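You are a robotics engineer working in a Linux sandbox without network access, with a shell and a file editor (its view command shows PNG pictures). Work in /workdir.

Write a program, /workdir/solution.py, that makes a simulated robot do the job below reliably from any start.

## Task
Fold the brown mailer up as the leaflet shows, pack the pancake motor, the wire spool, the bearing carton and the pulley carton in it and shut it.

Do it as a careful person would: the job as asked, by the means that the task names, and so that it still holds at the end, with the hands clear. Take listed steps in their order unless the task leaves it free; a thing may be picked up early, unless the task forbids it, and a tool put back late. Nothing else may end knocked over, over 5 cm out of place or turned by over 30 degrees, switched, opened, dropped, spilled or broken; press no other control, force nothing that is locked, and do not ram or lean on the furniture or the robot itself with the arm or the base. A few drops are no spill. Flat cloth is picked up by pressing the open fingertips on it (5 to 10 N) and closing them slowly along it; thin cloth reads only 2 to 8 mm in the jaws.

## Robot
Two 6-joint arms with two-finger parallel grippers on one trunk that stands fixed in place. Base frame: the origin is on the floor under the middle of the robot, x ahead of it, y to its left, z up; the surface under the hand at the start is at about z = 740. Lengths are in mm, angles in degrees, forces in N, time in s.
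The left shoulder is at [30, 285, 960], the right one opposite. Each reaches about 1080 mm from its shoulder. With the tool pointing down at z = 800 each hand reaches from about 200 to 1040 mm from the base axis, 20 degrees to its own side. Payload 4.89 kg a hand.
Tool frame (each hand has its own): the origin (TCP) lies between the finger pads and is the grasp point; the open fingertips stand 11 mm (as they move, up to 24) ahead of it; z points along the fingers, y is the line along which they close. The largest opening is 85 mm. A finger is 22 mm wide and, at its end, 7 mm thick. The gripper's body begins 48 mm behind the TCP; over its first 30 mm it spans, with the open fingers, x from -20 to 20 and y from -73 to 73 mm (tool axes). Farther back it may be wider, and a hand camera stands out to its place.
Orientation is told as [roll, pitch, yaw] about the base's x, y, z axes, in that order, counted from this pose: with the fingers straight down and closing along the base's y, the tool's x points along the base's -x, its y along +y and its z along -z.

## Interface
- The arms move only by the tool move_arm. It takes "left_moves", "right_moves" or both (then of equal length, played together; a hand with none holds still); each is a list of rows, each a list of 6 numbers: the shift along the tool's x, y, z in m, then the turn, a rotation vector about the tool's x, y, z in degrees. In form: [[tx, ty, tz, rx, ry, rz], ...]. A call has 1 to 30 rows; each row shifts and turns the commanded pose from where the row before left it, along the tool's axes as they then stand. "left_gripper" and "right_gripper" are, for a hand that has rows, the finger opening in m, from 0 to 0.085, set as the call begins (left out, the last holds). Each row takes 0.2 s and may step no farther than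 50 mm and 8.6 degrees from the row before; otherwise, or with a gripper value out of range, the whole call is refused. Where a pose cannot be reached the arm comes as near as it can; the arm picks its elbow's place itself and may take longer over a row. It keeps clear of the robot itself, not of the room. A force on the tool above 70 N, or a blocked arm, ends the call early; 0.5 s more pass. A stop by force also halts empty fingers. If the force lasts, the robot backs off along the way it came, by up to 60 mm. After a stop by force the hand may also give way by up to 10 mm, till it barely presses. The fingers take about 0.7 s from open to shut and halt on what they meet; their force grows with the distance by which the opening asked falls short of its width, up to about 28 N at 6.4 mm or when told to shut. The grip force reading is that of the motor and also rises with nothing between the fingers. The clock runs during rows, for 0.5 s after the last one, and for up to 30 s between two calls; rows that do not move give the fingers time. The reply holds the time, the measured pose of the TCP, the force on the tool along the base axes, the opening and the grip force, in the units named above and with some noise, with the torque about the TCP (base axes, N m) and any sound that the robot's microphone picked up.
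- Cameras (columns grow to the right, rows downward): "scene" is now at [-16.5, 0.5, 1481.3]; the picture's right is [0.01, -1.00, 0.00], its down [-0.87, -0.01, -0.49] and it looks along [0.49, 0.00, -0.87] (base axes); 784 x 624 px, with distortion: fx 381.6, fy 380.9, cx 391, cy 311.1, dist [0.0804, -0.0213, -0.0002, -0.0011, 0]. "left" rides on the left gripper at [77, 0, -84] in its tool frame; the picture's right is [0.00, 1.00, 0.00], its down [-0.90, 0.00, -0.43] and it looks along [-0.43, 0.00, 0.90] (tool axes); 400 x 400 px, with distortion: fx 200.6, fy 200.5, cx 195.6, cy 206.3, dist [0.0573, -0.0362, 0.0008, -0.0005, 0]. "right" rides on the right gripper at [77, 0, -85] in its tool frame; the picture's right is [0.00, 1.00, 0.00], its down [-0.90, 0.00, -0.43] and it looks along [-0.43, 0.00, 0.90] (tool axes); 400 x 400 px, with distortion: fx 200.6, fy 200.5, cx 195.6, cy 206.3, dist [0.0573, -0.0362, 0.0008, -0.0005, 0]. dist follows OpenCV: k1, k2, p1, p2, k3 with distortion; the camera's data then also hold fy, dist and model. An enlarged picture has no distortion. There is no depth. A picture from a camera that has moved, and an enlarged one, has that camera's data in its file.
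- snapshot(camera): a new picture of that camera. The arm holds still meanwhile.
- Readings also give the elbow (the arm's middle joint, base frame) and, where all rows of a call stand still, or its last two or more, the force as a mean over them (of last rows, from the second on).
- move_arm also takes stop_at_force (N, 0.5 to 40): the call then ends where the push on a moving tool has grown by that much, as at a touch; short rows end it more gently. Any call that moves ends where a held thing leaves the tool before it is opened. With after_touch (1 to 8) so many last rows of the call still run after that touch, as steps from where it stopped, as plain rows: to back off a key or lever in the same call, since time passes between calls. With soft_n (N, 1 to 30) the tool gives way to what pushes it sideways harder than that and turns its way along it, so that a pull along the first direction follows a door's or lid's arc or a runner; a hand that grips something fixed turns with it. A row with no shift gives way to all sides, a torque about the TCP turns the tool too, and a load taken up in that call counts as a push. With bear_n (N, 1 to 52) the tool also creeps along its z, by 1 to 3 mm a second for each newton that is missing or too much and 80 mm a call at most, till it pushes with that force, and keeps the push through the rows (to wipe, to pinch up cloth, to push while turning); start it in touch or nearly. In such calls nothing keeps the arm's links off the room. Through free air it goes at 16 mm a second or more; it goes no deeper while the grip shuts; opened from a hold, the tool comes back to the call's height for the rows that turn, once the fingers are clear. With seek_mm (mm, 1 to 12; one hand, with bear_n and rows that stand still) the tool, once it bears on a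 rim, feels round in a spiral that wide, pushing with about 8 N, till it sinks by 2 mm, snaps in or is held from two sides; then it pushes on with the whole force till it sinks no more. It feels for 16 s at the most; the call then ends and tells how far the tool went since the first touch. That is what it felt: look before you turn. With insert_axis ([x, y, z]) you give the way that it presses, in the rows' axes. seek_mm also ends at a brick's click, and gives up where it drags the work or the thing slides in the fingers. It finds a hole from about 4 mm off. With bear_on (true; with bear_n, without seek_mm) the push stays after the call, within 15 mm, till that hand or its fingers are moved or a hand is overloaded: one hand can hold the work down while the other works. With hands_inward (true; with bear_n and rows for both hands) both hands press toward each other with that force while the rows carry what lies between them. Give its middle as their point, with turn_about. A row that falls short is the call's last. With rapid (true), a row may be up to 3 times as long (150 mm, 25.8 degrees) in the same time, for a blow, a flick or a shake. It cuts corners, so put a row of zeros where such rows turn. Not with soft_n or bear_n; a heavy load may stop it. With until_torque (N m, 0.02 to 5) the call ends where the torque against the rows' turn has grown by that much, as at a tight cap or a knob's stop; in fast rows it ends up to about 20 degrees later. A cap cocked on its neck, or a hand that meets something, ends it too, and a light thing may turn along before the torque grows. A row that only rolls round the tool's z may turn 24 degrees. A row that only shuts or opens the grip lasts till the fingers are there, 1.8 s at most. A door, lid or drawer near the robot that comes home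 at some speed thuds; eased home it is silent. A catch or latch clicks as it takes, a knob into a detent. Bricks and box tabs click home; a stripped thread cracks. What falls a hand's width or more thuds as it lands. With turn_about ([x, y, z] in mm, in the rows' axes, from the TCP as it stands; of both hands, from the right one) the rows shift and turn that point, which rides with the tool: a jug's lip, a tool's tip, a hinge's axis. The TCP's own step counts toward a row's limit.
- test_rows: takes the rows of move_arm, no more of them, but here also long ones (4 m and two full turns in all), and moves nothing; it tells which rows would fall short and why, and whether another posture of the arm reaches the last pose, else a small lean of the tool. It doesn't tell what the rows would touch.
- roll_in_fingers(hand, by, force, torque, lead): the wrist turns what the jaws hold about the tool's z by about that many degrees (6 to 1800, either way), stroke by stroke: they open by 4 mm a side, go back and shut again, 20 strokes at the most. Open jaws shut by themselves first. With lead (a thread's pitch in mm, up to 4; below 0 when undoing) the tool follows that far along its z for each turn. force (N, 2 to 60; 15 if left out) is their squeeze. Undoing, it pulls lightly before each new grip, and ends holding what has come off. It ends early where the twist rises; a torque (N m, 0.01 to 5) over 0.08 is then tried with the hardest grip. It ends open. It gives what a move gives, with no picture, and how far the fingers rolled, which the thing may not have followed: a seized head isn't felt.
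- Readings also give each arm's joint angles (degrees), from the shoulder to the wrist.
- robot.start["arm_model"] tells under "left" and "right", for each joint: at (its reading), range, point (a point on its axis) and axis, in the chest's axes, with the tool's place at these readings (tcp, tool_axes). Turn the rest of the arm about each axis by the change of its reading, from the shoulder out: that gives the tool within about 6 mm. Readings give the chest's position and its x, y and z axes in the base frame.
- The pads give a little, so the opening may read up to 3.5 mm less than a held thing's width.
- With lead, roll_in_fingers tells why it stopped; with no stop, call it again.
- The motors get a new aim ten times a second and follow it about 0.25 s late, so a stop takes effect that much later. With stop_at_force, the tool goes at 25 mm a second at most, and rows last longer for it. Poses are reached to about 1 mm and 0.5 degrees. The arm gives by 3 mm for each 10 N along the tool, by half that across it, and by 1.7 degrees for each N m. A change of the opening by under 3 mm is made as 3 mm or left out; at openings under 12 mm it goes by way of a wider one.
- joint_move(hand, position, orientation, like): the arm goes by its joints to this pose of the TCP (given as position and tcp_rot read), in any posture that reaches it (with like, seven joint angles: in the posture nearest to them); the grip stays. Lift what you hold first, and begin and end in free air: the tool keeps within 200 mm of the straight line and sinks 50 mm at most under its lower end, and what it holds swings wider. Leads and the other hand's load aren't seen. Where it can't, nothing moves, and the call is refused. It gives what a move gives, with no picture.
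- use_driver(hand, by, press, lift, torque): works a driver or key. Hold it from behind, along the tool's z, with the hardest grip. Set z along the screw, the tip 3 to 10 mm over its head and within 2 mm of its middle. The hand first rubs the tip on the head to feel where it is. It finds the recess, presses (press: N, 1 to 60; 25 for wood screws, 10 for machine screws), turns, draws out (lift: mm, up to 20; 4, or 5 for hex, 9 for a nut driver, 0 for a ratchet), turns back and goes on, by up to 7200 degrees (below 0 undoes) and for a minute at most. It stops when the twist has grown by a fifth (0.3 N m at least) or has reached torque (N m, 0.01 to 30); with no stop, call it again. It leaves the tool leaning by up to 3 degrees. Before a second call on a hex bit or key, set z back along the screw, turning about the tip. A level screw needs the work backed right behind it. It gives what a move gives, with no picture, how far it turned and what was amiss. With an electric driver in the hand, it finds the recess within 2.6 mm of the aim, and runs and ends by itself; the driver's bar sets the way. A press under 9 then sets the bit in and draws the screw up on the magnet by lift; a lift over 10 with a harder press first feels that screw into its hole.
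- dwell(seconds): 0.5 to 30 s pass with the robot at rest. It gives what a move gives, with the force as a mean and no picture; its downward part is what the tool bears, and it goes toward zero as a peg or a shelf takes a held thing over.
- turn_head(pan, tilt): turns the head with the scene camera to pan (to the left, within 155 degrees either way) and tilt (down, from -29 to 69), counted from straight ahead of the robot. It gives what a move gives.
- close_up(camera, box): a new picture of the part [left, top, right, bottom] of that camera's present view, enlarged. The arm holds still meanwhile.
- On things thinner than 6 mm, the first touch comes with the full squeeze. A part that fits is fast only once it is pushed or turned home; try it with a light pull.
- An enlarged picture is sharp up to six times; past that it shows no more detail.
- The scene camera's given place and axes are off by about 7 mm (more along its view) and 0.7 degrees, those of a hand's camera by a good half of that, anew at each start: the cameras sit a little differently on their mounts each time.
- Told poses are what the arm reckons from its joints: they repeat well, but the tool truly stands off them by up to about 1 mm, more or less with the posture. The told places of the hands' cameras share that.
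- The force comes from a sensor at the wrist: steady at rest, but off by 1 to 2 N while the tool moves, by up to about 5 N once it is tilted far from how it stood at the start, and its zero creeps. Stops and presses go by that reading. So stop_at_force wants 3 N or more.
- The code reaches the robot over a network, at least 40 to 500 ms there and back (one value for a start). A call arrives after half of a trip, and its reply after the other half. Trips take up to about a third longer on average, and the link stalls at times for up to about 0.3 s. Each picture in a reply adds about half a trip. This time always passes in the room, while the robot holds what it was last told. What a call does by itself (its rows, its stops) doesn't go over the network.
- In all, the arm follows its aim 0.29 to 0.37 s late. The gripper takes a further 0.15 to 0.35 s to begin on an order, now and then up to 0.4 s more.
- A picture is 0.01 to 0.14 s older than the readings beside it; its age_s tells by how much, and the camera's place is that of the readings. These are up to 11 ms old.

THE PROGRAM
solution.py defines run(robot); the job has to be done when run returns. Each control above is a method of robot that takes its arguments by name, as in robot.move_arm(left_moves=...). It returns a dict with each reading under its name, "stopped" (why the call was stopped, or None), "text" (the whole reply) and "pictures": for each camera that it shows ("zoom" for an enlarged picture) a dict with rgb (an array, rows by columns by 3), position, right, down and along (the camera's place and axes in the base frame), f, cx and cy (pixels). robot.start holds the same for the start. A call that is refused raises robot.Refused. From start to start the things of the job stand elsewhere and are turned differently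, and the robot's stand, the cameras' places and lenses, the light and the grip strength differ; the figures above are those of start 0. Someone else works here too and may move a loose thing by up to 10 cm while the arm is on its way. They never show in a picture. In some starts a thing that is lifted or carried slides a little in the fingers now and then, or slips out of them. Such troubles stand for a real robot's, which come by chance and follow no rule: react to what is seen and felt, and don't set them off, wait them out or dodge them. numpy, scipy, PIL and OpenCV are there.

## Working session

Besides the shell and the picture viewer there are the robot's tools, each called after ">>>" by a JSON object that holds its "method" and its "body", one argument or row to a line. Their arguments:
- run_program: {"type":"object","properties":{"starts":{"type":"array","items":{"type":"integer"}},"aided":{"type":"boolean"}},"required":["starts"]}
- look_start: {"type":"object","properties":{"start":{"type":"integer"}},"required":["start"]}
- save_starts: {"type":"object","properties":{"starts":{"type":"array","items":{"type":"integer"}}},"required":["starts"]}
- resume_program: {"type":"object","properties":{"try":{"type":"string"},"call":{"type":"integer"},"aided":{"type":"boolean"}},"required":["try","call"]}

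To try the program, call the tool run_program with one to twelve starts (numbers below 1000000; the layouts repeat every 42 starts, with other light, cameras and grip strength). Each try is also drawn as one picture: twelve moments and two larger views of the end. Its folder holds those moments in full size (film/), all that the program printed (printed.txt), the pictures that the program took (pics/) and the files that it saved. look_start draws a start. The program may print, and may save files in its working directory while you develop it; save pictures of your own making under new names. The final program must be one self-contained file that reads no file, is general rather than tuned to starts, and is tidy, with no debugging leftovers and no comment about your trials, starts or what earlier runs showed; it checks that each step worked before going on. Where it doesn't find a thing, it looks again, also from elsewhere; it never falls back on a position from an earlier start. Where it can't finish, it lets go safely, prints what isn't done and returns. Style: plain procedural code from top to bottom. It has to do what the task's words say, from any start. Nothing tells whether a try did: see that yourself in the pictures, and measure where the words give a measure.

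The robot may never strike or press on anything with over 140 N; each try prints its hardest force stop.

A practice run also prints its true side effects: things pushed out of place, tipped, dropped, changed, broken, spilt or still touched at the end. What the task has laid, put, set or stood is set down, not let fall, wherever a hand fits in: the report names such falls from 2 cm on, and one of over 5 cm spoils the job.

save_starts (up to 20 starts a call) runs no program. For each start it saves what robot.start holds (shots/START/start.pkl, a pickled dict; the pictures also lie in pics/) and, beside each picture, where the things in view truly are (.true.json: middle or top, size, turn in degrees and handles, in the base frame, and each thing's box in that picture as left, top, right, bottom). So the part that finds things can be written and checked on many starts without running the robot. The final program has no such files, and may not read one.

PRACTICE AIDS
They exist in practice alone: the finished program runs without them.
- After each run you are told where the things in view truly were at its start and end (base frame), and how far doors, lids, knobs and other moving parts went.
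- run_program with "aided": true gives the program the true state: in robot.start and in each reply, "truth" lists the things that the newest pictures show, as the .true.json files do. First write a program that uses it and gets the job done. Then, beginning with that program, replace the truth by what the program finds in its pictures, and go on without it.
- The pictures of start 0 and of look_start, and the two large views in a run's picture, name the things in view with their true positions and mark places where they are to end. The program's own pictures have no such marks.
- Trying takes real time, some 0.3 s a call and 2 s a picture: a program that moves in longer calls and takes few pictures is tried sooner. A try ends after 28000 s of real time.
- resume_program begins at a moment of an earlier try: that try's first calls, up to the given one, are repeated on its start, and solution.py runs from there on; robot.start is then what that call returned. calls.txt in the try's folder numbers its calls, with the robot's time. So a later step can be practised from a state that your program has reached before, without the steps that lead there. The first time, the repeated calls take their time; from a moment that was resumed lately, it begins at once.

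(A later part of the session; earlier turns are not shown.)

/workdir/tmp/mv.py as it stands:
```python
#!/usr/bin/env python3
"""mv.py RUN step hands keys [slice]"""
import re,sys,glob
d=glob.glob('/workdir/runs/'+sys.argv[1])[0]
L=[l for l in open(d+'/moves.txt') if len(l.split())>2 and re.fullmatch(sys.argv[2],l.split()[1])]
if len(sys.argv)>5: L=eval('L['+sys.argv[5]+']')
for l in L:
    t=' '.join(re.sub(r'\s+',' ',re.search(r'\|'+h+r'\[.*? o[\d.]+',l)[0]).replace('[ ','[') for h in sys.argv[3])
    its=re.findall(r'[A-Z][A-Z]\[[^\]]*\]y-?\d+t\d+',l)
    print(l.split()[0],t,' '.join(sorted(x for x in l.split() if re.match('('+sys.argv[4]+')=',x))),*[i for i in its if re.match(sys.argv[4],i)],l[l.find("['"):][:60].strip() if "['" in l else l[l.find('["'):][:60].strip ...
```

```bash
cd /workdir && tmp/mv.py 037_start19 rollR r 'RO|RT|RI|back' 2:11;  tmp/mv.py 037_start14 rollR r 'RO|RT|RI|back' 2:11; tmp/mv.py 037_start14 rollL l 'LO|LT|LI|back' 2:9; sed -n '/== ws/,$p' runs/037_start14/log.txt | cut -c1-130 | head -5;  tmp/mv.py 037_start14 ws r WS 2:6
```

```text
343.8 |r[74.1 0.9 32.6] F[-1.2 0.9 3.5] o40.3 RI=35 RO=90 RT=95 back=85 
345.7 |r[80.8 1.8 17.9] F[-1.5 0.3 2.9] o26.4 RI=58 RO=90 RT=98 back=86 ['stopped in row 3 (right hand): the held thing left the too
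347.0 |r[81. 1.7 18.2] F[0.1 0.1 1.3] o26.7 RI=58 RO=90 RT=98 back=86 
348.1 |r[80.9 0.7 17.2] F[-0.4 1.4 3.1] o26.7 RI=58 RO=90 RT=99 back=86 
350.3 |r[90. 0. 23.1] F[-1.2 0.1 -2.5] o9.2 RI=110 RO=90 RT=70 back=86 
351.9 |r[89.6 0.1 19.5] F[6.2 -5.8 25.4] o9.2 RI=109 RO=90 RT=71 back=86 
355.4 |r[89.6 -0.7 20.5] F[0.1 0.2 0.8] o30.0 RI=102 RO=90 RT=77 back=86 
357.3 |r[129.9 -0.9 141.5] F[0.1 -0.1 0.8] o30.0 RT=77 back=86 
359.5 |r[87.8 -0.9 71. ] F[0.1 -0.1 0.8] o0.0 RI=102 RO=90 RT=77 back=86 
341.9 |r[74.2 1. 33.2] F[8. -0.4 5.4] o41.6 RI=36 RO=91 RT=92 back=85 
343.9 |r[81.1 1.5 19.4] F[8.3 -0. 8.3] o28.1 RI=60 RO=90 RT=94 back=85 
345.9 |r[90.8 1.1 22.2] F[5.5 0.7 -2.2] o9.2 RI=110 RO=90 RT=70 back=86 
347.5 |r[90.7 1.2 22.1] F[11.7 -6. 31.4] o9.2 RI=109 RO=90 RT=71 back=86 
349.9 |r[91.1 0.8 23.2] F[0. 0.3 0.6] o30.0 RI=105 RO=90 RT=74 back=86 
351.7 |r[128.4 0.1 140.9] F[-0.4 0. -0.3] o30.0 RT=74 back=86 
353.7 |r[85.9 0.4 70.5] F[0.8 -0.1 0.5] o0.0 RI=105 RO=90 RT=74 back=86 
356.3 |r[85.1 1.1 59.5] F[2.3 -2.9 22.7] o0.0 RI=86 RO=90 RT=94 back=87 ['heard: click, click']
358.8 |r[128.5 -0.5 140.8] F[0. 0.4 0.3] o0.0 RT=93 back=88 
407.1 |l[-74.4 -0.8 32.5] F[1.4 -0.1 2.7] o40.3 LI=33 LO=90 LT=99 
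408.5 |l[-80.8 -2. 18. ] F[3.3 0.1 2.6] o27.7 LI=59 LO=90 LT=99 
409.7 |l[-84.1 -2.1 20.7] F[-4. -3.4 10.4] o9.2 LI=106 LO=90 LT=74 ['stopped in row 3 (right hand): the force on the tool passe
429.8 |l[-173.2 -0.2 135.9] F[-0.5 1.5 -0.2] o21.1 LI=101 LO=90 LT=78 
431.4 |l[-173.2 -0.1 135.8] F[-0.5 1.5 -0.2] o21.1 LT=78 back=88 
433.3 |l[-172.4 -0.4 135.8] F[0. 1.8 -0.6] o21.1 LI=101 LT=78 back=88 
434.9 |l[-172.4 -0.4 135.8] F[-0.1 1.3 -0.6] o21.1 LI=101 LT=78 back=88 
== ws 480
  spot#40 [43.1 41.6]f9e[0.1 0.8 0. ]
  spot#41 [44.3 43.8]f9e[0.5 0.2 0. ]
  FAIL the fingers missed it ['pack:822']
== let 490
486.1 |r[397.4 79.6 109.4] F[0.5 -0.1 0.9] o85.1  WS[399.5   1.5  18. ]y-77t0 
488.5 |r[396.8 2.7 33.9] F[-0.6 0.3 0.2] o62.4  WS[399.5   1.5  18. ]y-77t0 
490.3 |r[396.9 3.8 29.7] F[-0.6 -0.1 2.3] o33.3  WS[397.5   2.5  18. ]y-78t0 
508.0 |r[198.1 -18.6 178.1] F[-0.3 1. 0.8] o85.1  WS[397.1  -0.7  18. ]y-78t0 
```

```bash
cd /workdir && cat m1.py
```

```text
"""Folds a roll-end tuck-top mailer with two arms, packs four spares in it and shuts it.

Places on the mailer are told in its own frame: u to the right, v toward the lid, w up from the table.
Directions in the plane are degrees from u. A pose is (x, y, z, heading of the camera's side, lean toward x,
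lean toward y) in the base frame. Folded card springs back by two fifths, so every crease is bent well past
the angle that it is to keep.
"""
import re

import cv2
import numpy as np
from scipy.ndimage import map_coordinates
from scipy.spatial.transform import Rotation

L, R = HANDS = 'left', 'right'
SIDE = {L: -1, R: 1}
OTHER = {L: R, R: L}
TABLE = 740
PARK = {L: (440, 450, 970, -270, 0, 0), R: (430, -120, 970, -90, 0, 0)}
FLAT = 335, 190, -72  # where the flat mailer is in easy reach
NEAR, FAR = (305, 205, -90), (472, 205, -90)  # where it has room behind it, and in front of it
MIDDLE = 420, 170, -90  # where both hands reach its lid
TRIES = 3
S = {}  # the robot, its last reply, the commanded poses and what is known of the mailer and the cameras


# ---------------------------------------------------------------- geometry

def vec(*x):
    return np.array(x, float)


def cs(deg):
    return vec(np.cos(np.radians(deg)), np.sin(np.radians(deg)))


def turned(axis, deg):
    c, s = cs(deg)
    x, y, z = axis
    return c * np.eye(3) + s * np.array([[0, -z, y], [z, 0, -x], [-y, x, 0]]) + (1 - c) * np.outer(axis, axis)


def rz(deg):
    return turned((0, 0, 1), deg)


def wrapped(deg, near, period=360):
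    return near + (deg - near + period / 2) % period - period / 2


def attitude(pose):
    """The tool's axes at a pose, as columns."""
    return Rotation.from_rotvec([-pose[5], pose[4], 0], degrees=True).as_matrix() @ rz(pose[3]) @ np.diag([1., -1, -1])


def as_pose(position, axes, heading):
    """The pose with these tool axes whose heading lies nearest to the given one."""
    up = -axes[:, 2]
    lean = up[:2] / max(np.hypot(*up[:2]), 1e-9) * np.degrees(np.arccos(np.clip(up[2], -1, 1)))
    x = Rotation.from_rotvec([lean[1], -lean[0], 0], degrees=True).apply(axes[:, 0])
    return vec(*position, wrapped(np.degrees(np.arctan2(x[1], x[0])), heading), *lean)


def box_frame():
    return S['box']['x'], S['box']['y'], S['box']['yaw']


def local(point):
    x, y, yaw = box_frame()
    return (point - vec(x, y, TABLE)) @ rz(yaw)


def at(point, cam, lean=(0, 0), spot=(0, 0, 24), tilt=0, frame=None):
    """The pose that puts a spot of the tool (by default the shut fingertips) at a point of the mailer's frame.

    cam: direction of the camera's side; lean: direction and angle; tilt: a further lean toward the robot.
    """
    x, y, yaw = frame or box_frame()
    axes = rz(yaw) @ turned((1, 0, 0), tilt) @ attitude((0, 0, 0, cam, *(cs(lean[0]) * lean[1])))
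    return as_pose(vec(x, y, TABLE) + rz(yaw) @ vec(*point) - axes @ vec(*spot), axes, cam + yaw)


def moved(pose, shift):
    return pose + vec(*(rz(S['box']['yaw']) @ vec(*shift)), 0, 0, 0)


def tip(opening):
    """How far the fingertips stand ahead of the TCP."""
    return np.sqrt(57.5 ** 2 - (opening / 2 - 5.7) ** 2) - 33.2


def pad(cam, toward, opening, back=0):
    """The end of the pad of the finger that stands in this direction from the tool's middle."""
    return 0, opening / 2 * np.sign(cs(cam - 90) @ cs(toward)), tip(opening) + back


def flank(cam, toward):
    """The outer edge of the shut fingertips in this direction."""
    return 0, 6.5 * np.sign(cs(cam - 90) @ cs(toward)), 24


def bulge(direction, cam, lean, tilt=0):
    """How far the shut fingertips stand out from their middle in a direction."""
    corners = np.array([(x, s * y, z) for x in (-11, 11) for s in (-1, 1) for y, z in ((6.5, 0), (13, -6))])
    return (corners @ attitude(at((0, 0, 0), cam, lean, tilt=tilt, frame=(0, 0, 0))).T @ direction).max()


def arc(crease, out, angle, radius, behind=0):
    """A point on a flap that has been raised from the table by an angle, or so far behind it."""
    c, s = cs(angle)
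    return vec(*(vec(*crease) + cs(out) * (radius * c + behind * s)), 1.5 + radius * s - behind * c)


def on_lid(u, along, inside, opening):
    """A point of the lid, counted from its hinge, when it stands open by an angle."""
    c, s = cs(opening)
    return vec(u, 56.5 - along * c - inside * s, 59.5 + along * s - inside * c)


# ---------------------------------------------------------------- moving

def measured(hand, heading):
    axes = Rotation.from_euler('xyz', S['reply'][hand + '_tcp_rot'], degrees=True).as_matrix() @ np.diag([-1., 1, -1])
    return as_pose(S['reply'][hand + '_position'], axes, heading)


def force(hand):
    return vec(*S['reply'][hand + '_contact_force']) @ rz(S['box']['yaw'])


def gap(hand):
    return S['reply'][hand + '_opening']


def loaded():
    """Whether the right hand still has the spare that it took."""
    return bool(S['load']) and abs(gap(R) - S['load']) < 4


def require(condition, trouble):
    if not condition:
        raise RuntimeError(trouble)


def row(a, b):
    axes = attitude(a)
    turn = Rotation.from_matrix(axes.T @ attitude(b)).as_rotvec(degrees=True)
    return np.r_[axes.T @ (b[:3] - a[:3]) / 1000, turn].tolist()


def go(paths, grip=None, step=45, wait=0):
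    """Move hands through their poses together, in rows of at most `step` mm, then stand for `wait` rows."""
    grip = grip or {}
    paths = {h: np.atleast_2d(paths.get(h, S['cmd'][h])) for h in HANDS if h in paths or h in grip}
    plan = [dict(S['cmd'])]
    for i in range(max(map(len, paths.values()))):
        start = plan[-1]
        ways = {h: path[min(i, len(path) - 1)] - start[h] for h, path in paths.items()}
        rows = max(max(np.linalg.norm(w[:3]) / step, np.linalg.norm(w[3:]) / 8.2, 1) for w in ways.values())
        rows = int(np.ceil(rows - 1e-6))
        plan += [{**start, **{h: start[h] + w * k / rows for h, w in ways.items()}} for k in range(1, rows + 1)]
    plan = plan[1:] + plan[-1:] * wait
    part, rest = [S['cmd']] + plan[:30], plan[30:]
    moves = {h + '_moves': [row(a[h], b[h]) for a, b in zip(part, part[1:])] for h in paths}
    reply = S['reply'] = S['robot'].move_arm(**moves, **{h + '_gripper': opening / 1000 for h, opening in grip.items()})
    S['clicks'] += str(reply.get('heard')).count('click')
    S['cmd'] = dict(part[-1])
    for h in paths:
        if reply['stopped'] or h + ' hand out of reach' in reply['text']:
            S['cmd'][h] = measured(h, part[len(part) // 2][h][3])
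    if reply['stopped']:
        require('left the tool' in reply['text'], 'a hand met something')
        require(not S['load'] or loaded(), 'it slipped from the fingers')
        for h in set(HANDS) - set(paths):  # a stop slackens the other arm too, until that moves again
            go({h: [moved(S['cmd'][h], (0, 0, 1)), S['cmd'][h]]})
        rest = plan[min(int(re.search(r'stopped in row (\d+)', reply['text'])[1]), len(plan)) - 1:]
    if rest:
        go({h: [poses[h] for poses in rest] for h in paths}, grip)


def shift(hand, by, **options):
    go({hand: moved(S['cmd'][hand], by)}, **options)


def dwell(seconds):
    S['reply'] = S['robot'].dwell(seconds=seconds)


def park(*hands):
    go({h: moved(S['cmd'][h], (0, 0, max(0, TABLE + 175 - S['cmd'][h][2]))) for h in hands})
    go({h: PARK[h] for h in hands})


# ---------------------------------------------------------------- the mailer's shape

def mirrored(half):
    return half + [(-u, v) for u, v in half[::-1]]


def blank():
    """Each panel's parent, a point of its crease, its direction from the crease, and its outline when flat."""
    panels = {
        'base': (None, (0, 0), 0, mirrored([(93.3, -56.5), (93.3, 56.5)])),
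        'front': ('base', (0, -56.5), -90, mirrored([(90, -114.5), (90, -56.5)])),
        'back': ('base', (0, 56.5), 90, mirrored([(90, 56.5), (90, 114.5)])),
        'lid': ('back', (0, 114.5), 90, mirrored([(82, 114.5), (82, 224)])),
        'tuck': ('lid', (0, 224), 90, mirrored([(77, 224), (77, 256), (71.5, 269), (56, 275.6)])),
    }
    ear = [(90, 58), (138, 58), (142, 62), (142, 97.5), (117, 110.3), (90, 112.4)]
    wing = [(82, 117), (96, 121), (109, 130.5), (118, 142), (131, 163), (131, 199), (82, 217)]
    for side, su in SIDE.items():
        for name, parent, crease, outline in (
                ('front ear', 'front', 90, [(u, -v) for u, v in ear]),
                ('back ear', 'back', 90, ear),
                ('wing', 'lid', 82, wing),
                ('outer', 'base', 93.3, [(93.3, -57.5), (151.3, -57.5), (151.3, 57.5), (93.3, 57.5)]),
                ('top', side + ' outer', 151.3, [(151.3, -54), (158, -54), (158, 54), (151.3, 54)]),
                ('inner', side + ' top', 158, [(158, -54), (213.9, -50.7), (213.9, 50.7), (158, 54)])):
            panels[f'{side} {name}'] = parent, (su * crease, 0), 90 - 90 * su, [(su * u, v) for u, v in outline]
    return panels


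def outline_samples():
    """Points along every panel's outline: their places, the direction of the edge, and the panel's number."""
    points, tangents, owners = [], [], []
    for number, (_, _, _, outline) in enumerate(PANELS.values()):
        corners = np.array([(u, v, 0.) for u, v in outline])
        for a, b in zip(corners, np.roll(corners, -1, axis=0)):
            length = np.linalg.norm(b - a)
            count = max(1, int(length / 6))
            points += [a + (b - a) * (k + .5) / count for k in range(count)]
            tangents += [(b - a) / length] * count
            owners += [number] * count
    return np.array(points), np.array(tangents), np.array(owners)


PANELS = blank()
POINTS, TANGENTS, OWNERS = outline_samples()
FACES = POINTS - (0, 0, 1.5), POINTS + (0, 0, 1.5)


def placed(box, points, owners=OWNERS):
    """Where points of the flat blank lie in the base frame, given the box's place and crease angles."""
    turns, shifts = {None: rz(box['yaw'])}, {None: vec(box['x'], box['y'], TABLE + 1.5)}
    for name, (parent, crease, out, _) in PANELS.items():
        fold = turned(vec(*cs(out - 90), 0), box[name]) if box.get(name) else np.eye(3)
        turns[name] = turns[parent] @ fold
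        shifts[name] = shifts[parent] + turns[parent] @ (vec(*crease, 0) - fold @ vec(*crease, 0))
    turns, shifts = (np.array([table[name] for name in PANELS]) for table in (turns, shifts))
    return np.einsum('nij,nj->ni', turns[owners], points) + shifts[owners]


def expect(angles, spread=0):
    """Note the angles that creases should now have, and by how much they may differ."""
    S['box'].update(angles)
    S['spread'].update(dict.fromkeys(angles, spread))


# ---------------------------------------------------------------- seeing

def project(view, points):
    """The pixels of base-frame points; not a number for those far outside the picture."""
    x, y, z = (np.subtract(points, view['position']) @ view[axis] for axis in ('right', 'down', 'along'))
    z = np.where(z > np.hypot(x, y) / 1.7, z, np.nan)
    x, y = x / z, y / z
    k1, k2, p1, p2, k3 = view['dist']
    r2 = x * x + y * y
    gain = 1 + k1 * r2 + k2 * r2 ** 2 + k3 * r2 ** 3
    x, y = x * gain + 2 * p1 * x * y + p2 * (r2 + 2 * x * x), y * gain + p1 * (r2 + 2 * y * y) + 2 * p2 * x * y
    return np.stack([x * view['f'] + view['cx'], y * view['fy'] + view['cy']], axis=-1)


def unproject(view, pixels, height):
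    """The (x, y) at which the rays of pixels pass a height."""
    lens = np.array([[view['f'], 0, view['cx']], [0, view['fy'], view['cy']], [0, 0, 1]])
    flat = cv2.undistortPoints(np.reshape(pixels, (-1, 1, 2)).astype(float), lens, np.array(view['dist']))[:, 0]
    rays = flat @ [view['right'], view['down']] + view['along']
    return (view['position'] + rays * (height - view['position'][2]) / rays[:, 2:])[:, :2]


def corrected(view, fix):
    """The view with its camera shifted along, and turned about, its own axes."""
    axes = np.array([view['right'], view['down'], view['along']])
    right, down, along = Rotation.from_rotvec(fix[3:], degrees=True).as_matrix() @ axes
    return {**view, 'position': view['position'] + fix[:3] @ axes, 'right': right, 'down': down, 'along': along}


def analysed(view, camera):
    """The view with its colours told against those of the mat, which takes out the camera's colour cast."""
    rgb = view['rgb'].astype(np.float32)
    red, light, blue = cv2.split(cv2.GaussianBlur(rgb, (0, 0), 1) + 4)
    red, blue = np.log(red / light), np.log(blue / light)
    green = (red < -.08) & (red > -.45) & (blue < .03) & (light > 70) & (light < 245)
    if green.sum() > 2000:
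        S['tint'][camera] = [np.median(channel[green]) for channel in (red, light, blue)]
    mat_red, mat_light, mat_blue = S['tint'].get(camera, (-.23, 165, -.09))
    red, light, blue = red - mat_red, light / mat_light, blue - mat_blue
    return {**corrected(view, S['fix'][camera]), 'red': red, 'blue': blue, 'light': light,
            'mat': (red < .11) & (np.abs(blue) < .14) & (red - blue < .2) & (light > .29),
            'card': (red > .12) & (red - blue > .33) & (red - blue < 1),
            'coolness': cv2.GaussianBlur(rgb[..., 2] - rgb[..., 0] * np.exp(mat_blue - mat_red - .56), (0, 0), .7)}


def picture(camera):
    return analysed(S['robot'].snapshot(camera=camera)['pictures'][camera], camera)


def sample(image, pixels, order=0):
    pixels = np.nan_to_num(pixels, nan=-9)
    return map_coordinates(image.astype(np.float32), [pixels[..., 1], pixels[..., 0]], order=order)


def silhouette(view, box):
    body = np.zeros(view['mat'].shape, np.uint8)
    faces = np.array([project(view, placed(box, face)) for face in FACES])
    seen = np.isfinite(faces).all(axis=(0, 2))
    for number in np.unique(OWNERS[seen]):
        corners = faces[:, seen & (OWNERS == number)].reshape(-1, 2)
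        cv2.fillConvexPoly(body, cv2.convexHull((corners * 8).astype(np.int32)), 1, shift=3)
    return body


def outline_matches(view, box, reach):
    """Points of the mailer's silhouette, each with the place near it where the picture passes from card to mat."""
    under, over, ahead = (project(view, placed(box, points)) for points in (*FACES, FACES[1] + TANGENTS))
    seen = np.isfinite(under + over + ahead).all(axis=1)
    normals = (ahead - over)[:, ::-1] * (1, -1) / np.linalg.norm(ahead - over, axis=1, keepdims=True)
    for number in np.unique(OWNERS[seen]):
        own = seen & (OWNERS == number)
        normals[own] *= np.sign(np.sum((over[own] - over[own].mean(axis=0)) * normals[own], axis=1))[:, None]
    upper = np.sum((over - under) * normals, axis=1, keepdims=True) > 0
    points, pixels = np.where(upper, FACES[1], FACES[0]), np.where(upper, over, under)
    body = silhouette(view, box)
    free = seen & (sample(body, pixels + 2 * normals) + sample(body, pixels + 5 * normals) == 0)
    steps = np.arange(-reach - 4, reach + 4.1, .5)
    lines = pixels[:, None] + steps[:, None] * normals[:, None]
    cool, mat, card = sample(view['coolness'], lines, 1), sample(view['mat'], lines) > 0, sample(view['card'], lines) > 0
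    rise, steps = cool[:, 9:-7] - cool[:, 7:-9], steps[8:-8]
    before, after = np.roll(rise, 1, axis=1), np.roll(rise, -1, axis=1)
    edges = mat[:, 14:-2] & (card[:, 3:-13] | card[:, :-16]) & (rise > 3) & (rise >= before) & (rise > after)
    edges[:, [0, -1]] = False
    best = np.arange(len(rise)), np.argmax(edges * rise * (1 - .5 * np.abs(steps) / reach), axis=1)
    offsets = (steps + .25 * (after - before) / np.maximum(2 * rise - before - after, 1e-3))[best]
    found = free & edges[best]
    shown = free & (mat | card)[:, [0, -1]].all(axis=1)
    return points[found], OWNERS[found], (pixels + offsets[:, None] * normals)[found], normals[found], np.sum(shown | found)


def fit(views, box, spread, mount=0., reaches=(14, 8, 4, 2.5)):
    """Fit the box's entries named in `spread`, and the camera's mount, to the outline that the views show.

    Gives the box, the mount's correction and the share of the outline that lies where it should.
    """
    start = np.r_[[box[name] for name in spread], np.zeros(6 if mount else 0)]
    sigma = np.r_[list(spread.values()), mount * vec(1, 1, 1, .12, .12, .12)][:len(start)]

    def unpacked(x):
        return {**box, **dict(zip(spread, x))}, [corrected(view, x[-6:]) if mount else view for view in views]

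    def misses(x):
        now, seen = unpacked(x)
        return np.nan_to_num(np.concatenate([np.sum((project(view, placed(now, points, owners)) - edge) * normals, axis=1)
                                             for view, (points, owners, edge, normals, _) in zip(seen, matches)]))

    x = start.copy()
    for reach in reaches:
        now, seen = unpacked(x)
        matches = [outline_matches(view, now, reach) for view in seen]
        for _ in range(3):
            miss = misses(x)
            slopes = np.stack([(misses(x + step) - miss) * 100 for step in np.eye(len(x)) / 100], axis=1)
            weights = 1 / (1 + (miss * 4 / reach) ** 2)
            x -= np.linalg.solve(slopes.T * weights @ slopes + np.diag(sigma ** -2.),
                                 slopes.T @ (weights * miss) + (x - start) / sigma ** 2)
    return unpacked(x)[0], x[-6:], np.sum(np.abs(misses(x)) < 1.5) / max(sum(match[4] for match in matches), 40)


def search(view, box, reach=120, turn=40):
    """The place and turn near the box's at which it covers most card and least mat."""
    middles = np.array([POINTS[OWNERS == number].mean(axis=0) for number in range(len(PANELS))])[OWNERS]
    inside = (POINTS + (middles - POINTS) * np.resize((.15, .6), len(POINTS))[:, None])[::3]
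    worth = cv2.GaussianBlur(view['card'] - 2 * view['mat'].astype(np.float32), (0, 0), 2)
    shifts = np.array([(dx, dy, 0) for dx in range(-reach, reach + 1, 8) for dy in range(-reach, reach + 1, 8)])
    yaws = box['yaw'] + np.arange(-turn, turn + 1, 5)
    scores = np.array([sample(worth, project(view, placed({**box, 'yaw': yaw}, inside, OWNERS[::3]) + shifts[:, None])).sum(axis=1)
                       for yaw in yaws])
    i, j = np.unravel_index(scores.argmax(), scores.shape)
    return {**box, 'x': box['x'] + shifts[j, 0], 'y': box['y'] + shifts[j, 1], 'yaw': yaws[i]}


def likeliest(view, box, name, low, high):
    """The angle of a crease at which the mailer covers most card and least mat; in doubt, the expected one."""
    angles = np.r_[box[name], np.arange(low, high + 1, 4)]
    worth = view['card'].astype(int) - view['mat']
    scores = [np.sum(worth * silhouette(view, {**box, name: angle})) - 3 * abs(angle - box[name]) for angle in angles]
    return angles[np.argmax(scores)]


def match(view, doubts):
    """The box as a view shows it, and how well that fits. `doubts` gives ranges for creases that may have failed."""
    spread = {name: width for name, width in S['spread'].items() if width}
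    results = []
    for wide in (False, True):
        box, _, quality = fit([view], search(view, S['box']) if wide else S['box'], spread)
        if doubts:
            for name, (low, high) in doubts.items():
                box[name] = likeliest(view, box, name, low, high)
            box, _, quality = fit([view], box, spread)
        results.append((quality, box))
        if quality > .75:
            break
    return max(results, key=lambda result: result[0])


def look(hand, doubts=None):
    """Bring the mailer's place and angles up to date from a hand's camera; if need be, from higher up."""
    pose = S['cmd'][hand]
    for rise in (0, 60, 120):
        if rise:
            go({hand: moved(pose, (0, 0, rise))})
        quality, box = match(picture(hand), doubts)
        if quality > .55:
            S['box'] = box
            return
    raise RuntimeError('the mailer was not where it should be')


def verify(hand, least, trouble):
    """Look at the creases that this step was to fold and require that they stand at the least angle."""
    look(hand, S['doubts'])
    require(min(S['box'][name] for name in S['doubts']) > least, trouble)


def find_mailer():
    """Find the blank from the head; then each hand views it from three sides, which also shows how its camera sits."""
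    view = picture('scene')
    box, _, quality = fit([view], search(view, S['box'], 200, 55), {'x': 20, 'y': 20, 'yaw': 10}, reaches=(6, 3))
    require(quality > .4, 'the flat mailer was not seen')
    S['box'] = box
    for hand in HANDS:
        su, views, frame = SIDE[hand], [], (*at((0, 50, 0), 0)[:2], -90)
        for point, cam in (((-60 * su, -10, 150), -90 - 85 * su), ((0, 20, 200), -90), ((60 * su, -10, 150), -90 + 90 * su)):
            go({hand: at(point, cam, frame=frame)}, {hand: 85}, wait=1)
            views.append(picture(hand))
        box, fix, quality = fit(views, S['box'], {'x': 20, 'y': 20, 'yaw': 5}, 4., (24, 12, 6, 3, 2.5))
        require(quality > .75, 'the views of the mailer did not agree')
        S['box'], S['fix'][hand] = box, S['fix'][hand] + fix
        if hand == L:
            park(L)
```

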